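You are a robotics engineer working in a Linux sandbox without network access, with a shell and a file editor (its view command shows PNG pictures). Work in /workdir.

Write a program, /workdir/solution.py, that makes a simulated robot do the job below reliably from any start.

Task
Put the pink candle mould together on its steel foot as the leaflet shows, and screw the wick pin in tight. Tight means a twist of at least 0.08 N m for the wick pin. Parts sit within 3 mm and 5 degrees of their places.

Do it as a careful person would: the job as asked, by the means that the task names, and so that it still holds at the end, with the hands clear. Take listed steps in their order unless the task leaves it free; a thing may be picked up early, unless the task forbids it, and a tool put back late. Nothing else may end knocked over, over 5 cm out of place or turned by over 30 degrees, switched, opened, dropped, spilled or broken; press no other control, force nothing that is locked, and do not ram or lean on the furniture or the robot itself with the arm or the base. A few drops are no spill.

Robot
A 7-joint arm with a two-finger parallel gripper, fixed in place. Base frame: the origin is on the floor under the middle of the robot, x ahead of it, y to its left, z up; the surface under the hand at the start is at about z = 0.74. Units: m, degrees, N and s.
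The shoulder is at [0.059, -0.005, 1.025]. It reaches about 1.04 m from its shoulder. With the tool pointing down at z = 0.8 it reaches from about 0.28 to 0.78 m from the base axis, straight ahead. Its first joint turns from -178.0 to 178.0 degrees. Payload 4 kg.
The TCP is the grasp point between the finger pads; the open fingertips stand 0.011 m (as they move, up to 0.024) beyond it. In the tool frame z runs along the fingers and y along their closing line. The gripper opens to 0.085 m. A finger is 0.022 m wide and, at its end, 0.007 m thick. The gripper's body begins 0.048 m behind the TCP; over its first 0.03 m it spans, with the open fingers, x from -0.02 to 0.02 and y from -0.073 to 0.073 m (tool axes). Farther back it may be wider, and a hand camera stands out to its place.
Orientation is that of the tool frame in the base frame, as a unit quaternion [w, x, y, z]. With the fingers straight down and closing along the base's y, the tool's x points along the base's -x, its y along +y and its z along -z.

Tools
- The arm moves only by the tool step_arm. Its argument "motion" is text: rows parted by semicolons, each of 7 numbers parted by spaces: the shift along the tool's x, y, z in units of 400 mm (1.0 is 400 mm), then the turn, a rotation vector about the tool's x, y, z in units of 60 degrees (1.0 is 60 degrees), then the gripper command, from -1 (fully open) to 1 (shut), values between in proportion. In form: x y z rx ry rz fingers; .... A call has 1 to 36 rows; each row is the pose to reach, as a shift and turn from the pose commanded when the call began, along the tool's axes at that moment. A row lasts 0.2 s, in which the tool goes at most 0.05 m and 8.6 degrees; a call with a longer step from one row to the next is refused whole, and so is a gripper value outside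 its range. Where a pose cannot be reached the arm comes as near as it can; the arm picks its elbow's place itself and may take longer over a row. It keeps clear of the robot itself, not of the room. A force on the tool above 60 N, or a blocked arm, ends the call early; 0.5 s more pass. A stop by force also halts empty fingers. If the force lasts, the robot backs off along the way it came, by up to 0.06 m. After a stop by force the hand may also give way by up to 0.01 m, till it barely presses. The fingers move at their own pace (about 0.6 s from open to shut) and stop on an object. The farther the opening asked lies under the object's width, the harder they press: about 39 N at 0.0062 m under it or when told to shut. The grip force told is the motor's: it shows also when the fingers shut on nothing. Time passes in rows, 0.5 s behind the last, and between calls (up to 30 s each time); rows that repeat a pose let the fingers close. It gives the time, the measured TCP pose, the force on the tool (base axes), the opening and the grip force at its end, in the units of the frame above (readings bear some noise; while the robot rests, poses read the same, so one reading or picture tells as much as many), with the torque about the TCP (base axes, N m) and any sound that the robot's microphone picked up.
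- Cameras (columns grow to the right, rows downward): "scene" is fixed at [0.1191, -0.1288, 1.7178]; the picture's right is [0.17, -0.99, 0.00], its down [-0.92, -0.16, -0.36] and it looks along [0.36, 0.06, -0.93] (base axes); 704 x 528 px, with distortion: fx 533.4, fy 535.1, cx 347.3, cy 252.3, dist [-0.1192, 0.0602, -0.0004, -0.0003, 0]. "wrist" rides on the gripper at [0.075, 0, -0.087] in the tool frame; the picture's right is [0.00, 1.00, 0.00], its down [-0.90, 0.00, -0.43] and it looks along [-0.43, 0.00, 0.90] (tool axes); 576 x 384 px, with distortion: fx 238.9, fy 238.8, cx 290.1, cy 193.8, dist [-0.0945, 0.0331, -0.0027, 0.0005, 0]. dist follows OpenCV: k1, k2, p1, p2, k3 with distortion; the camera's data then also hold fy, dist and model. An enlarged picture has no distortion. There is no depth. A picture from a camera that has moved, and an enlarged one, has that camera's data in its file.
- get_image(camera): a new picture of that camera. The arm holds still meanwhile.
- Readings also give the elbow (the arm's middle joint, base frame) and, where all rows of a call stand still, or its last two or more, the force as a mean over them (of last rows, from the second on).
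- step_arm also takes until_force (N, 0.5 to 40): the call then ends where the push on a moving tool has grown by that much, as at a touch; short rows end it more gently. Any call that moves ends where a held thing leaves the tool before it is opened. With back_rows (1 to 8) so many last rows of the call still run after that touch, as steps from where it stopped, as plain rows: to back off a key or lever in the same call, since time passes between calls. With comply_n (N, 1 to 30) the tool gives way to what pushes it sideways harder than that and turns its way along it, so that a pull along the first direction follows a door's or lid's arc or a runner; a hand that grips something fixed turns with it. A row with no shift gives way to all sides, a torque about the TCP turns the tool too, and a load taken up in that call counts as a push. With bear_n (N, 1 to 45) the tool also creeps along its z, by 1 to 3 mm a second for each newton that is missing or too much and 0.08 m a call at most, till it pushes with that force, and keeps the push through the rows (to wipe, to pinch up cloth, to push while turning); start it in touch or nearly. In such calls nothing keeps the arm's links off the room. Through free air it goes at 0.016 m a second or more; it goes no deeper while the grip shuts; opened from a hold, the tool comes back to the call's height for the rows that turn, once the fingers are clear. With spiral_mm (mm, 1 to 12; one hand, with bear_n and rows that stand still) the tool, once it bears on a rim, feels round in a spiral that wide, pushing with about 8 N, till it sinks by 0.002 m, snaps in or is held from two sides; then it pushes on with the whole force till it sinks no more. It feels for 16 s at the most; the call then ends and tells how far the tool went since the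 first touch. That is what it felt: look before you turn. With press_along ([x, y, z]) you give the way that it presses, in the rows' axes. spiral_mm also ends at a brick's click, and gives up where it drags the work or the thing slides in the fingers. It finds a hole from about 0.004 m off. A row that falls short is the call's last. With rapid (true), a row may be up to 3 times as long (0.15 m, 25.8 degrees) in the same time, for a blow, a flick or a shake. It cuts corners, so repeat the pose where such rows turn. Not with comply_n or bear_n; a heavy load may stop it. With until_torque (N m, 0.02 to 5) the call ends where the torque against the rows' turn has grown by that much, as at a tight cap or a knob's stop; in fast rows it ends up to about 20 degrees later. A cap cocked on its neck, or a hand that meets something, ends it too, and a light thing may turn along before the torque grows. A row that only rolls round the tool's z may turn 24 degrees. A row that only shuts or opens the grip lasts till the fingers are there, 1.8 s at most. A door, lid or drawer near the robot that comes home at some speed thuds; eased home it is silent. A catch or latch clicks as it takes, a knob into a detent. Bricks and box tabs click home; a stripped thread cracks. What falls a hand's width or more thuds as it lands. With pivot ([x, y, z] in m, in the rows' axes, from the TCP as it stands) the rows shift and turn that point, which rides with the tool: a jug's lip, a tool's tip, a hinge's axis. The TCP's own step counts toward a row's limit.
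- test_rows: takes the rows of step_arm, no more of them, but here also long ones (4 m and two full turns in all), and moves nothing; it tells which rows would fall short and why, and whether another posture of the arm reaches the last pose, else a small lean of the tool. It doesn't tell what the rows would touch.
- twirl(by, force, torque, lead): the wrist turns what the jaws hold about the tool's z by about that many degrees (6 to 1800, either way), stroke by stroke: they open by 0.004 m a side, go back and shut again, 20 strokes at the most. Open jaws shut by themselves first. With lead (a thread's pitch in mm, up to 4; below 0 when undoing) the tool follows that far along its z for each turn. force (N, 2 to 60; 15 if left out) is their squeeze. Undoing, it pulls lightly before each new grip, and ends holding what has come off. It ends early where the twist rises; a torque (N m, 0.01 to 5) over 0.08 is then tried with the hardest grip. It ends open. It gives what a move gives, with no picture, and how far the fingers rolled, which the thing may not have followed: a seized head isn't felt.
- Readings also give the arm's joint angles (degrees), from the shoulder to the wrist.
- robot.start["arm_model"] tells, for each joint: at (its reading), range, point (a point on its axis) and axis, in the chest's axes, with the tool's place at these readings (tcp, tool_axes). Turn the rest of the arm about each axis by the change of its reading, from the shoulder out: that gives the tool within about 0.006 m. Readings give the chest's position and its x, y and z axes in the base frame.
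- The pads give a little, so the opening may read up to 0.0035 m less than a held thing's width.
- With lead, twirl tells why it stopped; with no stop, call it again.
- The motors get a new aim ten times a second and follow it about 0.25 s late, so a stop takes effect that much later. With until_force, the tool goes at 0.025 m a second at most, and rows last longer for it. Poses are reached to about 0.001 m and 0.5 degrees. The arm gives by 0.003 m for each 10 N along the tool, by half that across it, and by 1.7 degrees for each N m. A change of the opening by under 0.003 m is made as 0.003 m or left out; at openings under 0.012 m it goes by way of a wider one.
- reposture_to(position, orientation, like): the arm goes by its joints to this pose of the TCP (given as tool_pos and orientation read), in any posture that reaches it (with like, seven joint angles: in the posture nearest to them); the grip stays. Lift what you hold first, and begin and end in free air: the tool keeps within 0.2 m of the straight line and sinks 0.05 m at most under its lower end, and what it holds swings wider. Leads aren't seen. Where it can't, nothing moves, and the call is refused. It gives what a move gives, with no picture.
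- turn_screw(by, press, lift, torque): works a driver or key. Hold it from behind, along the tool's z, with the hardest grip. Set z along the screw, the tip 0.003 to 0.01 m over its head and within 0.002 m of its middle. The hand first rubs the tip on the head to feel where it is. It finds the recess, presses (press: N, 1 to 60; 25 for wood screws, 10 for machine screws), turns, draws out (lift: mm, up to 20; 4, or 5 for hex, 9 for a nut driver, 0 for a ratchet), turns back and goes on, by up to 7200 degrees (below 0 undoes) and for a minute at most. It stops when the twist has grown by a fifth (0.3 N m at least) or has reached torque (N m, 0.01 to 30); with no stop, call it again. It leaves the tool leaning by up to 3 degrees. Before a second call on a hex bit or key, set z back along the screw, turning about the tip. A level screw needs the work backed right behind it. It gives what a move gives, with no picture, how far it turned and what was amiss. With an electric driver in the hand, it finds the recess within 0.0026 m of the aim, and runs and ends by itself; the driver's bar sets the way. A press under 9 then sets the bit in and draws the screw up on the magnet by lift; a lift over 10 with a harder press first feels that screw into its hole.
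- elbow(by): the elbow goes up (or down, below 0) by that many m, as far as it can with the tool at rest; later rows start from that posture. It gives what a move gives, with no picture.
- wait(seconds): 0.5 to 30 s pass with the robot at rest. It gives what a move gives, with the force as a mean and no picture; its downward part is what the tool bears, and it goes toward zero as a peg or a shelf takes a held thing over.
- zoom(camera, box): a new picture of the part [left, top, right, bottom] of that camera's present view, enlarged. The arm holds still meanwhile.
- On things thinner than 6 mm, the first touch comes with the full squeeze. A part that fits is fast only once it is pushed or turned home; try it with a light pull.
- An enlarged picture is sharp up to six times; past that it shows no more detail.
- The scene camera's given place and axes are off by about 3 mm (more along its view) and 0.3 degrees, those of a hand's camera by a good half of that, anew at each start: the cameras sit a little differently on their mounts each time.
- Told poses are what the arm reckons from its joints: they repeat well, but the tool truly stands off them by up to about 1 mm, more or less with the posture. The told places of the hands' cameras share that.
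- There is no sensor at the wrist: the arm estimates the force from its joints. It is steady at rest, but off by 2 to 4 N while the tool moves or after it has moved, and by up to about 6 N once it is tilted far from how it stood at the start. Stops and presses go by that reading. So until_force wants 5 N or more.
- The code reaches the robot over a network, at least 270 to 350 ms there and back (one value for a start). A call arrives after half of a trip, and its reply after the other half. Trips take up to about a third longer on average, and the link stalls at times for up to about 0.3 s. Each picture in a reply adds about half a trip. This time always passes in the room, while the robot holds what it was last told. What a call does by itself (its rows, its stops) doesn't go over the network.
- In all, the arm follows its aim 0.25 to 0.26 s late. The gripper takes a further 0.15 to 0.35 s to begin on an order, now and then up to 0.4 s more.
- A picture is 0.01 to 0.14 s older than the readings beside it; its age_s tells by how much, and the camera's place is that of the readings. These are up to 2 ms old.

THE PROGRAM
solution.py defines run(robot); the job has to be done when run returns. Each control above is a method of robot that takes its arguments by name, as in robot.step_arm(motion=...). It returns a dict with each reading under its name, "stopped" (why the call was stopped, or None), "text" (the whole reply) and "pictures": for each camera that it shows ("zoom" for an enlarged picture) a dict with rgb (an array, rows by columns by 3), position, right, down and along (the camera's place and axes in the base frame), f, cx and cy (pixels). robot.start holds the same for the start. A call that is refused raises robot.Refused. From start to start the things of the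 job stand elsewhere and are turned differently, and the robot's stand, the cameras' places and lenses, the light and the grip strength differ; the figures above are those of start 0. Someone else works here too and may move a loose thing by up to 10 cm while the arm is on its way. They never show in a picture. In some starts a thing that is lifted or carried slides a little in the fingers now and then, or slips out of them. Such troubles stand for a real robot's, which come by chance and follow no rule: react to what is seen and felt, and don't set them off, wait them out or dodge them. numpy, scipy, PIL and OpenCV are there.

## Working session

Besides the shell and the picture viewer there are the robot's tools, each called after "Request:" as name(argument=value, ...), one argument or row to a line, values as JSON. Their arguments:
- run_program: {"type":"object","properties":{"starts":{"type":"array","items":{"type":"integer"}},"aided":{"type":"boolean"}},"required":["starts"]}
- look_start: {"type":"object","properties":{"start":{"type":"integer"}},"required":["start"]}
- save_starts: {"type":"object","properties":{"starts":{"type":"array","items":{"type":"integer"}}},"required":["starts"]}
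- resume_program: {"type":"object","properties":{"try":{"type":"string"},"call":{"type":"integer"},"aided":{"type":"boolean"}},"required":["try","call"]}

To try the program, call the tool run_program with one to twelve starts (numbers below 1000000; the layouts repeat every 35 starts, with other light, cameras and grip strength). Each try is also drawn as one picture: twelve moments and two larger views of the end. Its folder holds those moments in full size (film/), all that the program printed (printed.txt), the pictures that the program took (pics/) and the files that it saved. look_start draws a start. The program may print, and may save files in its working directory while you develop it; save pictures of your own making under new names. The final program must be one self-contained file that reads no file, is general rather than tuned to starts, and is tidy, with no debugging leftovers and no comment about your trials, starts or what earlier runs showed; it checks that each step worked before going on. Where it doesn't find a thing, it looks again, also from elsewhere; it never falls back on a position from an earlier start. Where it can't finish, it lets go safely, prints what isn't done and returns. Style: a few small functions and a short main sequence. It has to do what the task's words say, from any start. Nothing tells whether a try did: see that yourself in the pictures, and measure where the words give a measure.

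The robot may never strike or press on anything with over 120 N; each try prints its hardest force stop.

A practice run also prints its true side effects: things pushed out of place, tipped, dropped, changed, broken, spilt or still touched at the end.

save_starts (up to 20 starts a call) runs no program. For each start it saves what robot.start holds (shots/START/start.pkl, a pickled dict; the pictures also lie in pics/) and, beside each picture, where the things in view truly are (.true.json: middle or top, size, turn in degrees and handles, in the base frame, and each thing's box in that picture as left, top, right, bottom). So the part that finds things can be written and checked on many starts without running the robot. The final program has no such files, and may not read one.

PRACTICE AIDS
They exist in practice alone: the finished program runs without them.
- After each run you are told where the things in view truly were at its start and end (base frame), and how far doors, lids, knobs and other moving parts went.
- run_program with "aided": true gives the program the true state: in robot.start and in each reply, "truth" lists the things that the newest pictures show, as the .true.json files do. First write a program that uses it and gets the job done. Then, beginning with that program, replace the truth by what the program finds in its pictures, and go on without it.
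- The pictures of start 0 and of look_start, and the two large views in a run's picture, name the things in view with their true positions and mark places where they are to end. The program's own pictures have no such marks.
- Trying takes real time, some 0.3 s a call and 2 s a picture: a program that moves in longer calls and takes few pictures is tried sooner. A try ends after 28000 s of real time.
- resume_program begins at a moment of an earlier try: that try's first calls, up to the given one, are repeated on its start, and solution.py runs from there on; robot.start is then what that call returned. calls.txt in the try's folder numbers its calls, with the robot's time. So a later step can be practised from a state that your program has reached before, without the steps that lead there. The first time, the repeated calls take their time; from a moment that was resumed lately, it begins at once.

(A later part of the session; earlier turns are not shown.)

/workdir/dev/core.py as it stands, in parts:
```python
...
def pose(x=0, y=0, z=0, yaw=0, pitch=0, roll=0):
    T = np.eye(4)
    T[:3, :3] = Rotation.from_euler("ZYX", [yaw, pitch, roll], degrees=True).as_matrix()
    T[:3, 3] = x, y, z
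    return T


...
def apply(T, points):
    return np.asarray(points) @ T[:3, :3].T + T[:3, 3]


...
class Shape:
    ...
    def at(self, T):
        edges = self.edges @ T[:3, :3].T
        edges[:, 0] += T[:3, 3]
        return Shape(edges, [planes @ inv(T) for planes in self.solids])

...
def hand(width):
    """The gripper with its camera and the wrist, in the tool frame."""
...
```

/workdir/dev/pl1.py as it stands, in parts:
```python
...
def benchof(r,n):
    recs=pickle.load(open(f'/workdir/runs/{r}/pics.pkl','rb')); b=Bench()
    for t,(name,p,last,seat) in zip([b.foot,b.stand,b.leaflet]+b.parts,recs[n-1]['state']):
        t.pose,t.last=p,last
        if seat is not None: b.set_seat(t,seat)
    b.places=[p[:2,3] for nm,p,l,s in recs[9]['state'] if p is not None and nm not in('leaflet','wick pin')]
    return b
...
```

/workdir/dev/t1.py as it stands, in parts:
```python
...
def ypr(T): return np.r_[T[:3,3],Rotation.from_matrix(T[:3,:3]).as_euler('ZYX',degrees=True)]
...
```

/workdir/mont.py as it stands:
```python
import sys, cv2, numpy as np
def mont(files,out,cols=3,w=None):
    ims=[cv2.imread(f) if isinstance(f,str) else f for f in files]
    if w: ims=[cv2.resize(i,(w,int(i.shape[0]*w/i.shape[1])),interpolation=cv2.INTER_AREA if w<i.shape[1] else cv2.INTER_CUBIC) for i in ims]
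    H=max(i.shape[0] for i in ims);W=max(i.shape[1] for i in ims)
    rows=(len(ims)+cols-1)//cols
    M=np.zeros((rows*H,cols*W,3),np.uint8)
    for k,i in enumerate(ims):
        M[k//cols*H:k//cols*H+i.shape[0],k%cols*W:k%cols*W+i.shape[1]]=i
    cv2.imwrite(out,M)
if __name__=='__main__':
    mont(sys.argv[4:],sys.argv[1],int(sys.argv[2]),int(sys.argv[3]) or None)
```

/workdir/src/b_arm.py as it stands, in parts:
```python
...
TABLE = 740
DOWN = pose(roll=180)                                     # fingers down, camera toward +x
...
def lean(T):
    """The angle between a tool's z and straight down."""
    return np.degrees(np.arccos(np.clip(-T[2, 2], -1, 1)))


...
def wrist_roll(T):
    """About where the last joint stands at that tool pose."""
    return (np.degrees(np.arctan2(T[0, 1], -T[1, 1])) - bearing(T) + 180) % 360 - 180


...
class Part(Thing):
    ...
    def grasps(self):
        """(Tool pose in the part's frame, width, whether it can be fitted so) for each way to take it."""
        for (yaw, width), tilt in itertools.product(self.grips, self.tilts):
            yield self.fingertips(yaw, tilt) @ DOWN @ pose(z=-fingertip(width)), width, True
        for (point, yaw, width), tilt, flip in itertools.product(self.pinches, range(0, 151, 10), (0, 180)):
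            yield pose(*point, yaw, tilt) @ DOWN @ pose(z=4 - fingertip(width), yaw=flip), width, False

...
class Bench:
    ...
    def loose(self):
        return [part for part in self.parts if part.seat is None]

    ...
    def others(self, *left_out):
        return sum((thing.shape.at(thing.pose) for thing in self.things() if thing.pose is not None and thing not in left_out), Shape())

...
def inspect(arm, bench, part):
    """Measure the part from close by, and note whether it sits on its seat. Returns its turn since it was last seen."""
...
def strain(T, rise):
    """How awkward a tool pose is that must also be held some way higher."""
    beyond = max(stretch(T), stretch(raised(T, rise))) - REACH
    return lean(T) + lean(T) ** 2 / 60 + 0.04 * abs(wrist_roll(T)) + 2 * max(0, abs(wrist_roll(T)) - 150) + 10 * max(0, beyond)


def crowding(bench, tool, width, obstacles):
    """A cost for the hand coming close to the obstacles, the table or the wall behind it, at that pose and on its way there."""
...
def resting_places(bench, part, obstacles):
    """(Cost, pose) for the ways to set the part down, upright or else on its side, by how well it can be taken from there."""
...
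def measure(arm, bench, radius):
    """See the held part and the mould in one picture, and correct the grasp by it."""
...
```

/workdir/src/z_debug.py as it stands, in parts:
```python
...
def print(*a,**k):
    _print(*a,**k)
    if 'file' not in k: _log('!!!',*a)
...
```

```bash
cd /workdir; grep "SLIP\|!!!\|tumbled\|PLAN\|cannot\|inspect.*share" runs/020_start2/log.txt | grep -v fits_on | sed 's/  */ /g; s/\[ /\[/g; s/ d \[.*//' | cut -c1-180 | sed -n 5,26p
```

```text
 69.6 locate v016 inspect 485 pink share 0.87 [670.9 20.5 740.2 -86.1 -0.1 0. ]
 83.4 SLIP at [608.5 -152.5 883.2 90.1 -0.6 -0.2] travel set_in w 25.2 stopped in row 3: the held thing left the tool; the commanded pose is now the measured one []
 83.4 !!! Trying again: the mould half slipped out of the fingers.
 100.1 locate_tumbled v018 find 485 pink share 0.11 [627.9 -134.5 815.6 -91.1 71.5 175.7]
 139.6 locate_tumbled v021 find 485 pink share 0.63 [622. -75.3 762.9 -90.7 74.4 -177.8]
 139.6 PLAN mould half at [620. -112.4 785.8 -90.7 74.4 -177.8] grasp [-2.2 -0. 15.1 -0. 80. 180. ] 50 lean 6 10 ('table', array([714.8, -24.9, 768. , 180. , 90. , 0. ])) 2.4s
 177.4 locate v024 inspect 485 pink share 0.85 [620.6 -112.4 786.4 -90.8 74.2 -177.9]
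 211.7 locate_tumbled v026 find 485 pink share 0.55 [669.1 -26. 756.2 -2.2 82.9 178. ]
 211.7 PLAN mould half at [709.3 -26.1 773.3 -2.2 82.9 178. ] grasp [-2.2 -0. 15.1 -0. 80. 180. ] 50 lean 3 10 ('table', array([714.8, -24.9, 768. , 180. , 90. , 0. ])) 2.4s
 247.8 locate v029 inspect 485 pink share 0.86 [709.6 -25.3 773.5 -0.2 83. -179.9]
 278.1 locate_tumbled v031 find 485 pink share 0.53 [676.6 -24.7 755.4 -3.1 83. 176.8]
 278.1 PLAN mould half at [716.8 -24.5 772.4 -3.1 83. 176.8] grasp [-2.2 -0. 15.1 -0. 80. 180. ] 50 lean 3 10 ('table', array([714.8, -24.9, 768. , 180. , 90. , 0. ])) 2.6s
 314.9 locate v034 inspect 485 pink share 0.87 [717.2 -23.7 773.3 -0.9 83.1 179. ]
 344.9 locate_tumbled v036 find 485 pink share 0.66 [669.7 -24.9 755.6 -4.4 83. 175.6]
 344.9 PLAN mould half at [710. -24.8 772.6 -4.4 83. 175.6] grasp [-2.2 -0. 15.1 -0. 80. 180. ] 50 lean 3 10 ('table', array([714.8, -24.9, 768. , 180. , 90. , 0. ])) 2.5s
 381.2 locate v039 inspect 485 pink share 0.87 [710.2 -24.5 773.3 -0.4 83.1 179.6]
 411.1 locate_tumbled v041 find 485 pink share 0.63 [669.8 -25.2 755.6 -5.6 83. 174.1]
 411.1 PLAN mould half at [710.1 -24.7 772.6 -5.6 83. 174.1] grasp [-2.2 -0. 15.1 -0. 80. 180. ] 50 lean 3 10 ('table', array([714.8, -24.9, 768. , 180. , 90. , 0. ])) 2.5s
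 448.4 locate v044 inspect 485 pink share 0.85 [710.8 -23.8 773.3 0.5 83.1 -179.9]
 479.7 locate_tumbled v046 find 485 pink share 0.53 [669.1 -25.2 755.7 -1.9 82.9 177.8]
 479.7 PLAN mould half at [709.3 -25. 772.8 -1.9 82.9 177.8] grasp [-2.2 -0. 15.1 -0. 80. 180. ] 50 lean 3 10 ('table', array([714.8, -24.9, 768. , 180. , 90. , 0. ])) 2.1s
 515.9 locate v049 inspect 485 pink share 0.86 [710. -24.1 773.2 -0.7 83.3 179.1]
```

```bash
cd /workdir; grep "SLIP\|!!!\|tumbled\|PLAN\|cannot\|inspect.*share\|measure.*share\|stopped in" runs/020_start0/log.txt | grep -v "fits_on\|twirl" | awk '$1>330' | sed 's/  */ /g; s/\[ /\[/g; s/ d \[.*//; s/ F \[[^]]*\]//; s/array//' | cut -c1-170 | sed -n 1,40p
```

```text
 331.3 locate v046 inspect 1043 black share 0.75 [571.3 130.4 747.5 13.8 -1.3 2.1]
 341.5 SLIP at [563.6 6.2 899.7 8.9 -0.8 1.1] travel set_in w 36.3 INJECTED: left the tool []
 341.5 !!! Trying again: the wick pin slipped out of the fingers.
 358.1 locate_tumbled v048 find 1043 black share 0.57 [550.4 -70.3 769.7 -119.8 78.5 -9.8]
 358.1 PLAN wick pin at [594.6 52.3 743.4 -109.8 78.6 0. ] grasp [-19.7 -0. 83.5 180. 80. -0. ] 4 lean 1 10 ('table', ([658.3, 15.1, 751.6, 180. , 90. , 0. ])) 7.4s
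 386.6 locate v051 inspect 1043 black share 0.57 [593.2 50.7 743.1 -109.8 77.3 -0.2]
 392.1 !!! Trying again: the fingers missed the wick pin.
 393.3 travel [567. -22.6 853.5 70.2 2.7 0.1] ('OFF', ([-7.8, -57.4, 411.8, 13.8, -24.2, -69.5])) w 0.0 j [12 40 22 89 -14 55 83] stopped in row 3: the held thing left th
 393.3 !!! Trying again: the arm was stopped on its way.
 409.9 locate_tumbled v053 find 1043 black share 0.60 [550.7 -70.6 770. -106.5 77.4 4. ]
 409.9 PLAN wick pin at [596.2 51. 741.2 -110.6 77.5 0. ] grasp [-20. 0. 133. -180. 90. 0.] 25 lean 13 0 ('table', ([658.3, 15.1, 751.6, 180. , 90. , 0. ])) 7.3s
 439.6 locate v056 inspect 1043 black share 0.50 [596. 51. 743.8 -110.6 76.4 0. ]
 452.3 put_down [524.8 15.3 777.6 0.2 0.1 -0.2] ('OFF', ([-0.5, -0.2, -6. , -0.2, -0.1, -0.2])) w 25.2 j [26 46 39 103 -39 45 33] stopped in row 6: the force on the tool 
 471.9 locate_tumbled v058 find 1043 black share 0.55 [527.9 15.3 754.6 -152.7 85.4 26.9]
 471.9 cannot follow [515.6 15.2 770.9 0.4 -45.9 -0. ] [565.5 -148.3 907.5 -60.1 40. -0. ]
 471.9 cannot follow [516.4 15.2 772.4 0.4 -40.9 -0. ] [557.8 -151.9 906.7 -90.1 45. -0. ]
 471.9 cannot follow [516.4 15.2 772.4 0.4 -40.9 -0. ] [566.3 -120.2 906.7 59.9 45. -0. ]
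 471.9 cannot follow [515.6 15.2 770.9 0.4 -45.9 -0. ] [557.8 -150.3 907.5 -90.1 40. 0. ]
 471.9 cannot follow [515.6 15.2 770.9 0.4 -45.9 -0. ] [565.6 -121.6 907.5 59.9 40. -0. ]
 471.9 cannot follow [515. 15.2 769.3 0.4 -50.9 -0. ] [564.7 -146.8 908. -60.1 35. -0. ]
 471.9 cannot follow [516.4 15.2 772.4 0.4 -40.9 -0. ] [549.3 -149.6 906.7 -120.1 45. 0. ]
 471.9 cannot follow [516.4 15.2 772.4 0.4 -40.9 -0. ] [557.9 -117.9 906.7 89.9 45. -0. ]
 471.9 cannot follow [515.6 15.2 770.9 0.4 -45.9 -0. ] [550.1 -148.3 907.5 -120.1 40. 0. ]
 471.9 cannot follow [515.6 15.2 770.9 0.4 -45.9 -0. ] [557.9 -119.5 907.5 89.9 40. -0. ]
 471.9 PLAN wick pin at [660.6 16.2 745. -179.6 85.9 0. ] grasp [-18.4 -0. 144.9 180. 50. -0. ] 25 lean 36 50 seat 6.4s
 502.8 locate v061 inspect 1043 black share 0.61 [661. 16.4 739.8 -179.6 88.3 -0.1]
 519.0 locate v062 measure 1043 black share 0.78 [557.5 -143.5 1031. -92.2 48. 179.5]
 523.5 locate v063 measure 1043 black share 0.76 [558.9 -165.4 991.2 -88.1 57.3 -179.1]
 533.5 set_in [557.7 -160.4 915.5 -87.4 46.2 1.2] ('OFF', ([-7.2, 0.2, -6.4, -0. , -0.1, -0.2])) w 25.2 j [120 -66 124 61 7 89 -70] stopped in row 2: the force on the too
 539.5 locate v064 measure 1043 black share 0.72 [558.8 -155.1 995.8 -87.5 40.8 -179. ]
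 552.5 locate v065 inspect 1043 black share 0.63 [558. -123.5 758.7 89.9 1.7 0.2]
 552.5 !!! Trying again: the wick pin does not sit right.
 562.7 PLAN wick pin at [558. -123.5 758.7 89.9 1.7 0.2] grasp [0. -0. 145. -105. 0. 0.] 25 lean 2 0 seat 5.2s
 573.6 locate v067 inspect 1043 black share 0.16 [566.8 -128.5 759.3 89.9 1.2 0.9]
 573.6 !!! Trying again: the wick pin is not where it was.
 587.7 locate_tumbled v069 find 1043 black share 0.68 [558.9 -135.3 894.4 78.8 -0.6 -0. ]
 587.7 PLAN wick pin at [559.3 -134. 761.4 -105.2 0.6 0. ] grasp [-0. 0. 145. 90. 0. -0.] 25 lean 1 0 seat 4.9s
 611.4 locate v072 inspect 1043 black share 0.57 [560.4 -134.3 759.4 -105.2 0.6 1.1]
 613.7 locate v073 inspect 1043 black share 0.58 [561.6 -135. 759.5 -105.2 0.5 1.6]
 813.6 !!! The mould is together and the wick pin is tight.
```

```bash
cd /workdir/dev; cat > pl2.py <<'EOF'
from pl1 import *
b=benchof('020_start2',29); part=b.loose()[0]; print(ypr(part.pose))
ob=b.others(part); wp=ob+part.shape.at(part.pose)
rests=sorted(resting_places(b,part,ob),key=lambda r:r[0]); print([(round(c),ypr(T)) for c,T in rests if T[2,2]>.9][:3]); print([(round(c),ypr(T)) for c,T in rests if T[2,2]<.9][:3])
for g,w,f in part.grasps():
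    tool=part.pose@g
    if lean(tool)<56 and lean(g)<56:
        r=[(c+strain(T@g,20),max(0,TABLE+3-apply(T@g,hand(w).points)[:,2].min()),ypr(T)) for c,T in rests if T[2,2]>.9]
        print(ypr(g@DOWN),w,'lean',round(lean(tool)),'strain',round(strain(tool,20)),'roll',round(wrist_roll(tool)),'crowd',round(crowding(b,tool,w+14,ob)),round(crowding(b,tool,w+14,wp)),'floor',round(apply(tool,hand(w+14).points)[:,2].min()-TABLE),min(r,key=lambda x:x[0]))
EOF
python3 pl2.py
```

```text
[709. -26. 773.  -2.  83. 178.]
[(100, array([669., -39., 739.,  90.,   0.,   0.])), (100, array([669., -10., 739., -90.,   0.,   0.])), (100, array([683., -25., 739., 180.,   0.,   0.]))]
[(317, array([715., -10., 764., -90.,   0.,  90.])), (317, array([715., -39., 764.,  90.,  -0., -90.])), (317, array([715., -25., 768., 180.,  90.,   0.]))]
[  2.  -0.  29. 180.  50.  -0.] 50 lean 47 strain 84 roll 2 crowd 286 286 floor 8 (np.float64(195.18767865996), 0, array([ 576.,  -42.,  739., -120.,    0.,    0.]))
[  2.  -0.  29.   0. -50.  -0.] 50 lean 47 strain 147 roll -178 crowd 1 1 floor 8 (np.float64(191.8559105488913), 0, array([654., -25., 739.,   0.,   0.,   0.]))
```

```bash
cd /workdir; cat > dev/ev2.sh <<'EOF'
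#!/bin/bash
# ev2.sh run t0 n : plan/fit/grip events
grep "SLIP\|!!!\|tumbled\|PLAN\|inspect.*share\|measure.*share\|stopped in\| grip " /workdir/runs/$1/log.txt | grep -v "fits_on\|twirl\|grip \[ *400\. " | awk -v a=$2 '$1>=a' | sed 's/  */ /g; s/\[ /\[/g; s/ d \[.*//; s/ F \[[^]]*\]//; s/ j \[[^]]*\]//; s/array//; s/Trying again: //; s/locate_tumbled//; s/ 1043 black//; s/stopped in row [0-9]*://; s/\(\.\)[0-9]\([], ]\)/\2/g; s/\.\([], ]\)/\1/g; s/, / /g; s/-0\([] ]\)/0\1/g' | cut -c1-${W:-140} | head -${3:-30}
EOF
chmod +x dev/ev2.sh; for s in 13 6; do t=$(grep INJECTED runs/020_start$s/log.txt | head -1 | awk '{print $1}'); echo == $s; dev/ev2.sh 020_start$s $t 34; done
```

```text
== 13
 384 SLIP at [657 46 962 -6 -4 0] travel set_in w 36 INJECTED: left the tool []
 384 !!! the wick pin slipped out of the fingers.
 401  v051 find share 0.22 [624 -33 923 -134 21 0]
 426  v054 find share 0.22 [653 -7 946 -5 -10 1]
 451  v057 find share 0.19 [779 206 896 24 89 -68]
 474  v060 find share 0.21 [781 219 746 144 88 -39]
 502  v064 find share 0.24 [630 -42 945 86 13 0 ]
 525  v067 find share 0.23 [632 -30 955 -144 27 -2]
 548  v070 find share 0.30 [671 -51 812 -111 52 2]
 573  v073 find share 0.14 [745 217 899 -141 87 35]
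 597  v076 find share 0.33 [821 15 746 83 89 -10]
 619  v079 find share 0.27 [830 69 796 95 75 7 ]
 642  v082 find share 0.53 [836 -131 754 157 86 -26]
 642 PLAN wick pin at [969 -123 747 -176 87 0 ] grasp [-17 0 145 180 45 0 ] 25 lean 42 45 seat 5.9s
 667 locate v085 inspect share 0.35 [971 -123 747 -176 89 0]
 667 !!! the wick pin is not where it was.
 675 grip [399 -83 1229 0 -25 0] w 85 
 686  v087 find share 0.48 [850 -119 785 -59 86 120]
 710  v090 find share 0.22 [633 -31 947 -145 28 -2]
 733  v093 find share 0.23 [652 -7 947 2 -9 0]
 756  v096 find share 0.14 [764 217 884 -178 68 -1]
 756 PLAN wick pin at [983 -119 789 0 88 180 ] grasp [-17 -4 144 -165 50 0 ] 25 lean 44 50 seat 5.9s
 783 locate v099 inspect share 0.45 [983 -118 789 179 89 0]
 789 grip [838 -113 807 11 -38 -19] w 14 
 789 !!! the fingers missed the wick pin.
 797 grip [398 -80 1227 0 -25 0] w 85 
 808  v101 find share 0.51 [843 -124 756 -101 87 75 ]
 829  v104 find share 0.47 [847 -137 762 -4 63 171]
 851  v107 find share 0.28 [838 -101 801 -19 86 66 ]
 874  v110 find share 0.50 [840 -94 757 42 86 -142]
 896  v113 find share 0.48 [844 -149 757 14 87 -169 ]
 919  v116 find share 0.31 [825 23 745 88 68 175]
 941  v119 find share 0.21 [623 -33 926 -136 23 -3]
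 964  v122 find share 0.22 [632 -31 960 -138 27 -1]
== 6
 393 SLIP at [577 14 938 10 -1 1] travel set_in w 37.199999999999996 INJECTED: left the tool []
 393 !!! the wick pin slipped out of the fingers.
 411  v052 find share 0.18 [647 -13 735 -167 81 -167]
 433  v055 find share 0.18 [604 -57 934 0 -6 0]
 456  v058 find share 0.23 [581 -76 957 -147 26 -3]
 481  v061 find share 0.47 [689 97 757 -51 82 -31]
 503  v064 find share 0.51 [689 98 751 22 86 40]
 526  v067 find share 0.51 [690 97 757 -36 84 -18]
 550  v070 find share 0.21 [590 126 915 -25 4 0]
 572  v073 find share 0.20 [682 83 811 -29 58 -3]
 572 PLAN wick pin at [563 140 745 -18 87 0 ] grasp [-20 0 80 -180 90 0] 4 lean 3 0 ('table' ([717 76 751 180  90  0 ])) 5.8s
 603 locate v076 inspect share 0.55 [565 139 745 -18 86 0]
 609 grip [639 114 771 161 4 0 ] w 0 
 609 !!! the fingers missed the wick pin.
 610 travel [639 114 852 161 4 0] ('OFF' ([140 5  320 14 -12 -120])) w 0  the held thing left the tool; the commanded pose is now the measur
 610 !!! the arm was stopped on its way.
 631  v078 find share 0.48 [690 98 757 -50 84 -33]
 654  v081 find share 0.49 [689 98 758 2 85 20]
 677  v084 find share 0.12 [600 210 779 71 79 -6]
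 700  v087 find share 0.18 [583 129 928 -87 4 -8]
 722  v090 find share 0.26 [602 -26 727 -100 69 -175]
 745  v093 find share 0.19 [606 -58 935 2 5 0]
 768  v096 find share 0.23 [582 -82 962 -137 27 -1]
 768 PLAN wick pin at [563 139 748 -17 85 0 ] grasp [-20 0 105 0 -90 0] 4 lean 5 0 ('table' ([486 101 751 -30  90  0 ])) 5.5s
 794 locate v099 inspect share 0.39 [565 138 747 -17 84 0]
 800 grip [663 107 777 -18 -5 0 ] w 0 
 800 !!! the fingers missed the wick pin.
 818  v101 find share 0.52 [690 97 757 16 84 33]
 818 PLAN wick pin at [564 138 747 -18 85 0 ] grasp [-20 0 80 0 -90 0] 4 lean 5 0 ('table' ([667 45 751 90  90  0 ])) 5.6s
 844 locate v104 inspect share 0.49 [563 139 745 162 88 -179]
 850 grip [640 115 763 -17 1 0 ] w 3 
 860 grip [667 125 771 90 0 0 ] w 16 
 869 grip [398 -81 1228 0 -25 0] w 85 
 881  v106 find share 0.46 [651 177 755 122 82 19 ]
```

```bash
cd /workdir; for s in 3 8; do t=$(grep INJECTED runs/020_start$s/log.txt | head -1 | awk '{print $1}'); echo == $s; dev/ev2.sh 020_start$s $t 400 | grep -v "share 0.[12]. \[.*find\|find share 0.[12]\|grip \[39" | head -22; done
```

```text
== 3
 394 SLIP at [563 153 898 9 0 0] travel set_in w 37.199999999999996 INJECTED: left the tool []
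 394 !!! the wick pin slipped out of the fingers.
 480  v061 find share 0.56 [687 59 745 -1 -4 0]
 480 PLAN wick pin at [696 59 613 -175 4 0 ] grasp [-2 0 145 180 5 0 ] 25 lean 1 5 seat 7.2s
 508 locate v064 inspect share 0.26 [696 59 615 -175 4 0]
 508 !!! the wick pin is not where it was.
 516 grip [406 -80 1210 0 -23 0] w 85 
 528  v066 find share 0.61 [687 59 745 1 -2 -1]
 528 PLAN wick pin at [693 56 612 153 2 0 ] grasp [-2 0 145 180 5 0 ] 25 lean 2 5 seat 7.4s
 555 locate v069 inspect share 0.21 [692 55 612 153 3 0]
 555 !!! the wick pin is not where it was.
 563 grip [403 -79 1210 0 -23 0] w 84 
 574  v071 find share 0.51 [687 59 746 -4 -1 -1 ]
 597  v074 find share 0.58 [687 59 746 -3 -3 0]
 597 PLAN wick pin at [694 58 613 175 3 0 ] grasp [-2 0 145 180 5 0 ] 25 lean 2 5 seat 7.3s
 625 locate v077 inspect share 0.23 [695 60 615 175 3 0]
 625 !!! the wick pin is not where it was.
 632 grip [404 -81 1210 0 -23 0 ] w 85 
 643  v079 find share 0.55 [688 59 746 3 -4 0]
 643 PLAN wick pin at [697 59 614 -179 4 0 ] grasp [-2 0 145 180 5 0 ] 25 lean 1 5 seat 7.3s
 670 locate v082 inspect share 0.31 [696 58 619 -179 1 0]
 670 !!! the wick pin is not where it was.
== 8
 439 SLIP at [657 -42 944 -6 0 0] travel set_in w 36 INJECTED: left the tool []
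 439 !!! the wick pin slipped out of the fingers.
 447 grip [400 -77 1229 0 -25 0] w 85 
 503  v061 find share 0.34 [757 -94 747 -115 83 -23]
 526  v064 find share 0.35 [762 -81 743 -110 87 153]
 626  v077 find share 0.36 [753 -94 760 -99 82 -13]
 720  v089 find share 0.33 [760 -109 741 -69 87 -168]
 841  v105 find share 0.39 [762 -82 746 -177 84 -94]
 864  v108 find share 0.30 [760 -110 746 99 85 0]
 889  v111 find share 0.31 [713 156 832 108 57 2]
 913  v114 find share 0.32 [752 -101 774 -95 70 -5]
1033  v130 find share 0.38 [764 -92 733 84 80 167]
1080  v136 find share 0.32 [745 -105 751 -100 71 5]
1124  v142 find share 0.53 [956 -227 834 0 84 -6]
1124 PLAN wick pin at [824 -242 822 6 84 0 ] grasp [-17 0 70 180 -60 -180 ] 4 lean 35 30 ('table' ([563 -314 752  120  90  0 ])) 5.6s
1162 locate v145 inspect share 0.00 [832 -231 822 6 84 0 ]
1162 !!! the wick pin is not where it was.
1171 grip [400 -82 1230 0 -25 0] w 84 
1203  v150 find share 0.00 [867 -144 758 -2 -2 -2 ]
1225  v153 find share 0.45 [745 -103 746 -2 0 0]
1246  v156 find share 0.50 [745 -103 746 0 -4 0]
1269  v159 find share 0.46 [745 -103 746 0 -2 -3]
```

```bash
cd /workdir; python3 - <<'EOF'
import glob,cv2
from mont import mont
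def raw(r,n): return cv2.imread(sorted(glob.glob(f'runs/{r}/pics/*zoom*.png'))[n-1])
mont([raw('020_start3',n) for n in (61,62,63)]+[raw('020_start8',n) for n in (61,62,63)]+[raw('020_start13',n) for n in (82,83,84)],'/tmp/m.jpg',3,500)
EOF
```

```text
(no output)
```

View /tmp/m.jpg

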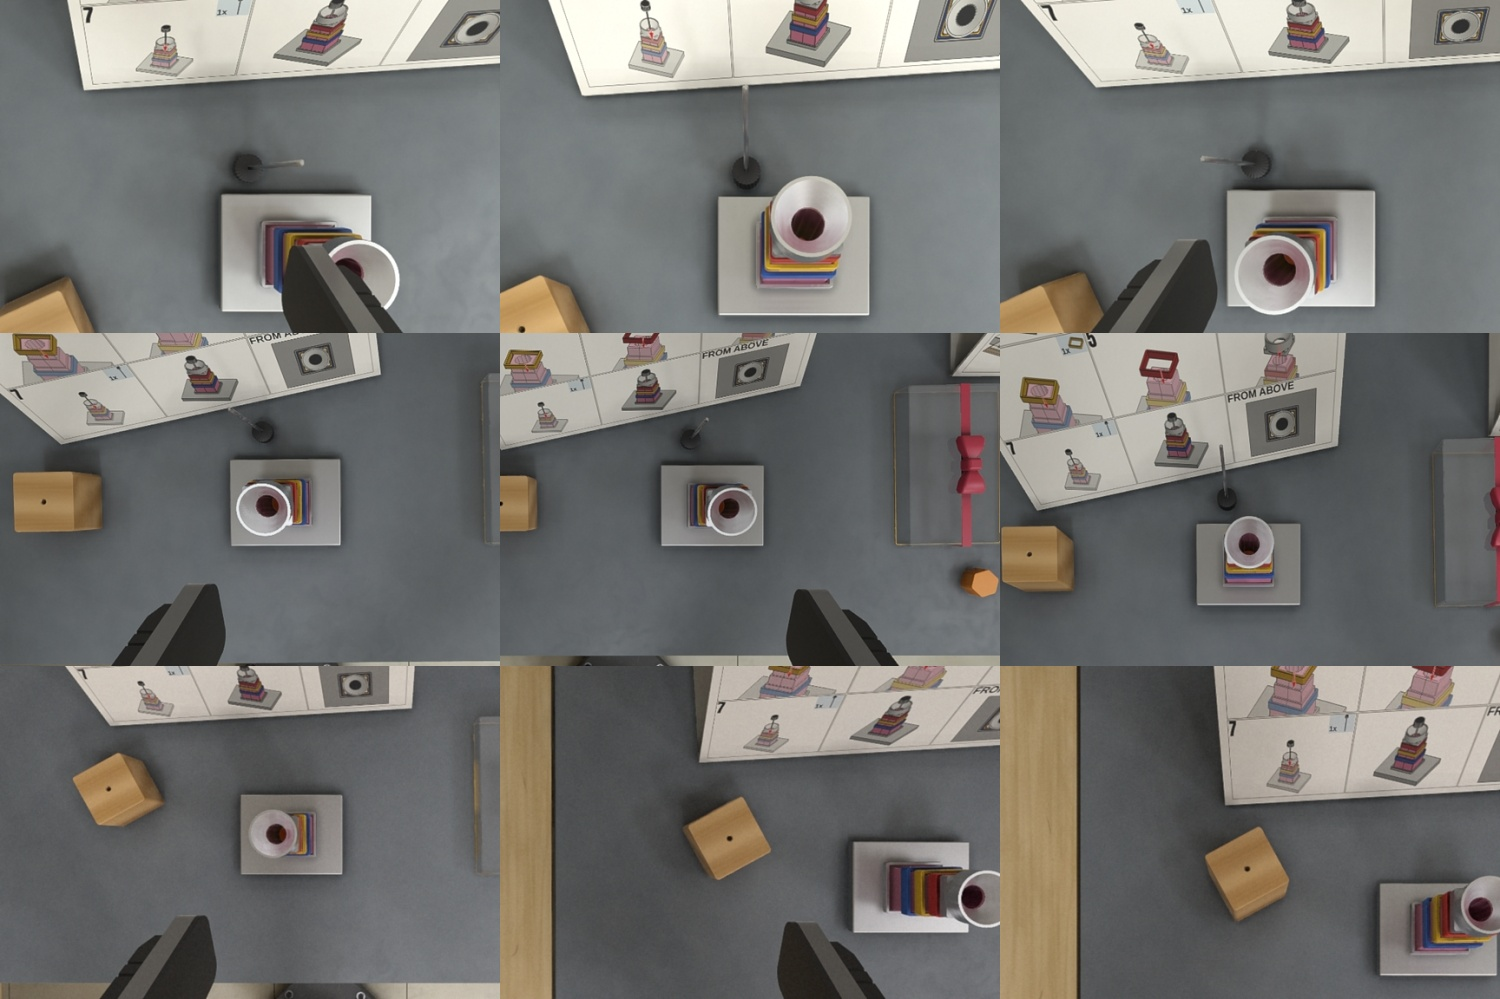

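```bash
cd /workdir; for s in 3 8; do grep -B3 "force on the tool.*60\|above 60\|blocked\|exceed" runs/020_start$s/log.txt | sed 's/  */ /g; s/\[ /\[/g; s/ F \[[^]]*\]//; s/array//' | cut -c1-200 | head -8; done; grep -h "stopped in" runs/020_start{3,8}/log.txt | sed 's/.*stopped in row [0-9]*: //; s/[0-9.]\+/N/g' | cut -c1-50 | sort | uniq -c; t=850; dev/ev2.sh 020_start6 $t 400 | grep -v "find share 0.[12]\|grip \[39\|grip \[40" | head -40
```

```text
     18 the force on the tool changed by as much as was as
     12 the force on the tool passed its limit at N N (the
      1 the held thing left the tool; the commanded pose i
 850 grip [640 115 763 -17 1 0 ] w 3 
 860 grip [667 125 771 90 0 0 ] w 16 
 881  v106 find share 0.46 [651 177 755 122 82 19 ]
 904  v109 find share 0.50 [651 177 754 106 83 2]
1018 PLAN wick pin at [682 49 739 103 83 0 ] grasp [-20 0 80 -180 90 0] 4 lean 7 0 ('table' ([717 76 751 180  90  0 ])) 5.3s
1052 locate v127 inspect share 0.56 [683 47 742 103 84 0]
1058 grip [665 122 770 -76 5 0 ] w 0 
1058 !!! the fingers missed the wick pin.
1078  v129 find share 0.46 [685 181 755 76 83 -14 ]
1100  v132 find share 0.47 [685 182 761 76 84 -14]
1185 !!! there is no way to take the wick pin.
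1239  v148 find share 0.46 [685 182 761 111 84 20]
1260  v151 find share 0.46 [685 182 755 101 78 9]
1304  v157 find share 0.33 [585 -25 742 -91 72 -173]
1350 !!! there is no way to take the wick pin.
1404  v167 find share 0.46 [685 181 755 114 82 23]
1426  v170 find share 0.37 [685 185 758 101 74 10]
1472  v176 find share 0.31 [786 -6 743 -116 86 153]
1540 !!! there is no way to take the wick pin.
1592  v189 find share 0.42 [685 181 753 102 83 10]
1636  v195 find share 0.30 [781 -9 743 -168 87 -77]
1703 PLAN wick pin at [688 48 739 91 83 0 ] grasp [-20 0 80 -180 90 0] 4 lean 6 0 ('table' ([717 76 751 180  90  0 ])) 5.8s
1748 locate v207 inspect share 0.47 [689 48 742 91 84 0]
1754 grip [687 126 769 -88 5 0 ] w 3 
1762 grip [637 76 771 0 0 0 ] ('OFF' ([0 0 2 0 0 0 ])) w 16 
1781  v209 find share 0.56 [586 76 752 -172 85 7]
1781 PLAN wick pin at [718 76 742 179 85 0 ] grasp [-17 0 145 180 45 0 ] 25 lean 41 45 seat 6.0s
1808 locate v212 inspect share 0.63 [721 76 738 179 87 0]
1814 grip [576 75 763 0 -42 0] w 25 
1823 locate v213 measure share 0.70 [614 -70 1030 51 29 179]
1827 locate v214 measure share 0.66 [614 -68 1023 53 33 179]
1841 grip [614 -73 904 59 45 0] ('OFF' ([-3 0 4 0 0 0])) w 36 
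1842 locate v215 inspect share 0.59 [605 -85 761 -119 2 0]
1845 locate v216 inspect share 0.48 [606 -81 761 -119 3 -1 ]
2047 !!! The mould is together and the wick pin is tight.
```

```bash
cd /workdir; for s in 3 8; do grep -B2 "passed its limit" runs/020_start$s/log.txt | sed 's/  */ /g; s/\[ /\[/g; s/ F \[[^]]*\]//; s/array//' | cut -c1-170 | head -7; done; awk '$1>=1018 && $1<=1058' runs/020_start6/log.txt | sed 's/  */ /g; s/\[ /\[/g; s/array//' | cut -c1-170; python3 - <<'EOF'
import glob,cv2
from mont import mont
mont([f'runs/020_start6/v{n:03d}.jpg' for n in (109,110,111,127,129,130)],'/tmp/m.jpg',3,530)
EOF
```

```text
1568.8 fit [699.2 59.4 831.7 0.8 -0.7 0.1] ('OFF', ([4.9, 0.6, -27.7, 0.1, 1.3, 0.3])) w 38.9 j [160 -72 107 58 66 85 -34] 
1568.8 locate v187 inspect 1043 black share 0.39 [701.2 60.6 619.5 -178.9 2.3 -0.2] d [0.7 -0.6 6.1 -0.2 -2. -0. ]
1570.6 pick [705.6 58.7 829.8 1.1 0.9 0.4] ('OFF', ([5.1, 1.1, -19.8, 0.1, 1.8, -0. ])) w 38.9 j [162 -73 107 53 66 87 -31] stopped in row 1: the force on the tool passed
--
1733.5 fit [700.9 59.9 831.6 176.3 0.3 -0.2] ('OFF', ([-4.9, 0.5, -28.2, -0.2, -1.4, 0. ])) w 38.4 j [160 -78 94 57 78 93 140] 
1733.5 locate v205 inspect 1043 black share 0.43 [701.6 59.1 616.5 176.3 3.9 0.3] d [0.6 0.2 3.7 0.3 -0. 0. ]
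1735.3 pick [701.7 60.2 832.4 176.3 0.6 -0.1] ('OFF', ([-6.5, 0.1, -25.4, -0.4, -1.7, -0. ])) w 38.4 j [160 -78 94 57 78 93 139] stopped in row 1: the force on the tool p
1372.7 fit [751.1 -104.3 832.4 170. 0.8 -0.1] ('OFF', ([-3.7, 0.1, -27.7, -0.1, -1.4, -0.2])) w 39.3 j [156 -82 89 35 86 97 159] 
1372.7 locate v171 inspect 1043 black share 0.49 [755.2 -105.9 616. 169.8 4.3 0. ] d [0.1 0.7 1.9 0. -0.1 -0. ]
1374.7 pick [751.6 -105.7 833.3 170. 0.7 0.5] ('OFF', ([-4.2, -0.5, -26.7, 0.5, -1.5, -0.2])) w 39.3 j [156 -82 87 34 88 98 160] stopped in row 1: the force on the tool p
--
1656.1 fit [750.3 -100.6 831.8 50.7 1.6 -4.5] ('OFF', ([0.4, 5.3, -27.8, -1.8, 0.6, 0.3])) w 39.3 j [155 -76 104 41 75 90 36] 
1656.1 locate v205 inspect 1043 black share 0.40 [755.1 -103.5 615.2 -173.9 3.6 0. ] d [0. 0.9 2. 0. -0.2 -0. ]
1658.1 pick [752.8 -103.2 832.9 50.6 2. -4.2] ('OFF', ([0. , 7.8, -26.8, -1.7, 0.4, 0.3])) w 39.3 j [156 -77 105 39 75 90 37] stopped in row 1: the force on the tool pass
1018.0 travel [567.2 -193.8 1244. -0. -25. -0. ] w 85.3 F [0.4, 1.0, -0.6] j [117 -45 68 56 62 104 -11] 
1018.0 locate_tumbled v124 find 1043 black share 0.22 [603.7 -57.1 948.5 96.4 0.6 -10.5] d [7.3 -0.2 10.7 -10.6 -7.5 0.7]
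1018.0 cannot follow [653.7 188.3 773.7 -65. -32. -17.6] [612.1 -101.5 905.9 -74.4 50. -0. ]
1018.0 cannot follow [653.7 188.3 773.7 -65. -32. -17.6] [611.8 -66. 905.9 75.6 50. 0. ]
1018.0 cannot follow [653.7 188.3 773.7 -65. -32. -17.6] [602.6 -101.6 905.9 -104.4 50. 0. ]
1018.0 cannot follow [653.7 188.3 773.7 -65. -32. -17.6] [602.2 -66.1 905.9 105.6 50. -0. ]
1018.0 cannot follow [653.7 188.3 773.7 -65. -32. -17.6] [594.3 -97. 905.9 -134.4 50. -0. ]
1018.0 cannot follow [654.3 187.2 774.8 -66.7 -27.2 -16.8] [612.1 -64.8 904.8 75.6 55. -0. ]
1018.0 cannot follow [653.7 188.3 773.7 -65. -32. -17.6] [594.1 -71. 905.9 135.6 50. -0. ]
1018.0 cannot follow [654.3 187.2 774.8 -66.7 -27.2 -16.8] [602.3 -102.9 904.8 -104.4 55. 0. ]
1018.0 cannot follow [654.3 187.2 774.8 -66.7 -27.2 -16.8] [601.9 -64.9 904.8 105.6 55. -0. ]
1018.0 cannot follow [654.3 187.2 774.8 -66.7 -27.2 -16.8] [593.4 -97.9 904.8 -134.4 55. -0. ]
1018.0 cannot follow [654.3 187.2 774.8 -66.7 -27.2 -16.8] [593.1 -70.1 904.8 135.6 55. -0. ]
1018.0 cannot follow [653.7 188.3 773.7 -65. -32. -17.6] [589.5 -88.8 905.9 -164.4 50. -0. ]
1018.0 cannot follow [654.3 187.2 774.8 -66.7 -27.2 -16.8] [588.2 -89.1 904.8 -164.4 55. -0. ]
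1018.0 cannot follow [654.3 187.2 774.8 -66.7 -27.2 -16.8] [612.5 -102.8 904.8 -74.4 55. -0. ]
1018.0 cannot follow [653.1 189.2 772.4 -63.1 -36.7 -18.7] [611.7 -100.2 906.7 -74.4 45. -0. ]
1018.0 cannot follow [653.1 189.2 772.4 -63.1 -36.7 -18.7] [611.4 -67.4 906.7 75.6 45. -0. ]
1018.0 cannot follow [653.1 189.2 772.4 -63.1 -36.7 -18.7] [603. -100.3 906.7 -104.4 45. 0. ]
1018.0 cannot follow [653.1 189.2 772.4 -63.1 -36.7 -18.7] [602.6 -67.5 906.7 105.6 45. 0. ]
1018.0 cannot follow [653.1 189.2 772.4 -63.1 -36.7 -18.7] [595.3 -95.9 906.7 -134.4 45. -0. ]
1018.0 cannot follow [653.1 189.2 772.4 -63.1 -36.7 -18.7] [595.1 -71.9 906.7 135.6 45. -0. ]
1018.0 cannot follow [653.7 188.3 773.7 -65. -32. -17.6] [589.4 -79.2 905.9 165.6 50. -0. ]
1018.0 cannot follow [654.3 187.2 774.8 -66.7 -27.2 -16.8] [588.1 -78.9 904.8 165.6 55. -0. ]
1018.0 cannot follow [653.1 189.2 772.4 -63.1 -36.7 -18.7] [590.8 -88.4 906.7 -164.4 45. -0. ]
1018.0 cannot follow [653.1 189.2 772.4 -63.1 -36.7 -18.7] [590.7 -79.6 906.7 165.6 45. -0. ]
1018.0 PLAN wick pin at [682.7 49.3 739.5 103.7 83.4 0. ] grasp [-20. 0. 80. -180. 90. 0.] 4 lean 7 0 ('table', ([717.7, 76.2, 751.6, 180. , 90. , 0. ])) 5.3s
1050.7 travel [665.6 119.3 917.2 -76.3 6.6 -0. ] w 18.0 F [1.2, -0.3, -0.7] j [162 -65 105 57 55 90 -113] 
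1052.7 fit [665.6 119.3 813.2 -76.3 6.6 -0. ] w 18.0 F [0.7, -0.8, 0.8] j [161 -72 108 65 60 79 -116] 
1052.7 locate v127 inspect 1043 black share 0.56 [683.7 47.5 742.7 103.7 84.1 0.1] d [-3.4 -0.6 -1.6 0.1 0.7 -0. ]
1054.3 pick [666.5 118.4 815.6 -76.3 5.9 -0. ] w 18.0 F [1.0, -0.5, 0.0] j [160 -72 108 66 60 79 -116] 
1057.0 pick [665.4 122.9 770.8 -76.3 5.9 -0. ] w 18.0 F [0.8, -0.4, 1.6] j [160 -75 110 67 62 74 -118] 
```

View /tmp/m.jpg

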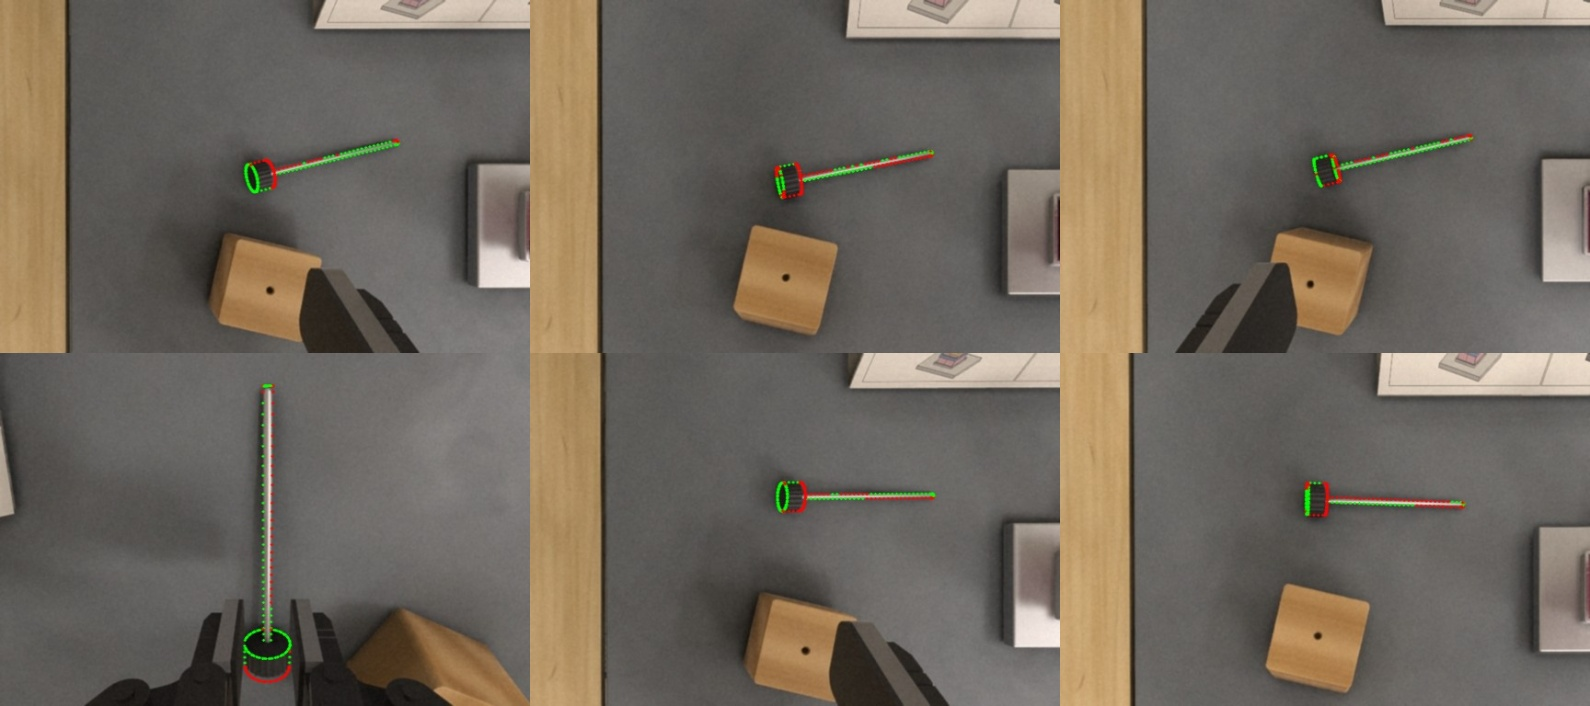

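```bash
cd /workdir; for s in 6 0; do grep " travel " runs/020_start$s/log.txt | sed 's/  */ /g; s/\[ /\[/g; s/ F \[[^]]*\]//; s/array//; s/ w [0-9.]*//; s/\.[0-9]*\([] ]\)/\1/g' | cut -c1-90 | awk '$1<480' | grep "1230\|10[0-9][0-9] " | head -18; done
```

```text
 9 travel [400 -80 1230 0 -25 -0] j [24 -15 30 88 4 80 7] 
 53 travel [400 -80 1230 0 -25 -0] j [44 -20 40 89 14 81 -2] 
 150 travel [400 -80 1230 0 -25 -0] j [57 -24 43 90 22 83 -10] 
 167 travel [400 -80 1230 0 -25 -0] j [55 -23 43 89 20 83 -9] 
 171 travel [484 -118 1056 0 -25 -0 ] j [81 -19 86 109 20 48 -1] 
 174 travel [340 -228 1056 0 -25 -0 ] j [47 -36 65 115 28 59 11] 
 177 travel [484 -338 1056 0 -25 -0 ] j [84 -42 96 87 35 64 14] 
 210 travel [455 -80 1056 0 -25 -0 ] j [70 -18 70 114 22 48 -10] 
 213 travel [340 -190 1056 0 -25 -0] j [49 -39 57 118 33 61 -1] 
 216 travel [455 -300 1056 0 -25 -0 ] j [78 -41 87 96 38 63 8] 
 326 travel [400 -80 1230 0 -25 -0] j [111 15 153 89 -24 86 40] 
 368 travel [400 -80 1230 0 -25 -0] j [96 19 146 89 -30 89 46] 
 398 travel [400 -80 1230 0 -25 -0] j [91 20 143 89 -31 91 48] 
 404 travel [515 98 1056 0 -25 -0 ] j [82 36 106 106 -48 65 33] 
 407 travel [354 -11 1054 0 -25 0] ('OFF', ([-1.6, -0.6, 1.3, 0.1, 0.1, -0])) j [104 32 14
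 411 travel [515 -121 1056 0 -25 -0 ] j [98 -13 110 104 8 47 10] 
 474 travel [567 232 1056 0 -25 -0 ] j [171 -28 121 88 46 64 -60] 
 478 travel [407 122 1056 0 -25 -0 ] j [114 -24 60 118 46 65 -70] 
 9 travel [400 -80 1230 0 -25 -0] j [-39 -11 -12 88 -13 81 26] 
 53 travel [400 -80 1230 0 -25 -0] j [5 -12 19 88 -2 79 14] 
 93 travel [400 -80 1230 0 -25 -0] j [14 -14 24 89 1 79 11] 
 135 travel [400 -80 1230 0 -25 -0] j [2 -12 16 88 -2 79 14] 
 176 travel [400 -80 1230 0 -25 -0] j [-17 -12 3 88 -8 80 20] 
 218 travel [400 -80 1230 0 -25 -0] j [-33 -11 -8 87 -12 81 24] 
 245 travel [400 -80 1230 0 -25 -0] j [-19 -11 2 88 -8 80 20] 
 250 travel [496 -145 1056 0 -25 -0 ] j [-20 6 6 104 -16 49 35] 
 253 travel [338 -254 1056 -0 -25 0] ('OFF', ([-1 , -1.3, -1.4, -0 , -0 , 0])) j [-38 -1 2
 256 travel [496 -365 1056 -0 -25 -0 ] j [-39 24 17 80 -30 64 64] 
 319 travel [400 -80 1230 0 -25 -0] j [6 -13 18 89 -1 79 13] 
 346 travel [400 -80 1230 0 -25 -0] j [4 -13 18 89 -2 79 14] 
 352 travel [513 41 1056 0 -25 -0 ] j [11 4 4 106 4 45 -9] 
 355 travel [353 -68 1056 0 -25 -0 ] j [5 -20 19 125 0 49 14] 
 358 travel [513 -178 1056 0 -25 -0 ] j [1 11 37 100 -26 53 47] 
 398 travel [400 -80 1230 0 -25 -0] j [12 -13 23 88 0 79 12] 
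 403 travel [513 41 1056 0 -25 -0 ] j [17 4 10 106 3 45 -8] 
 406 travel [353 -68 1056 0 -25 -0 ] j [12 -20 23 125 4 50 10] 
```

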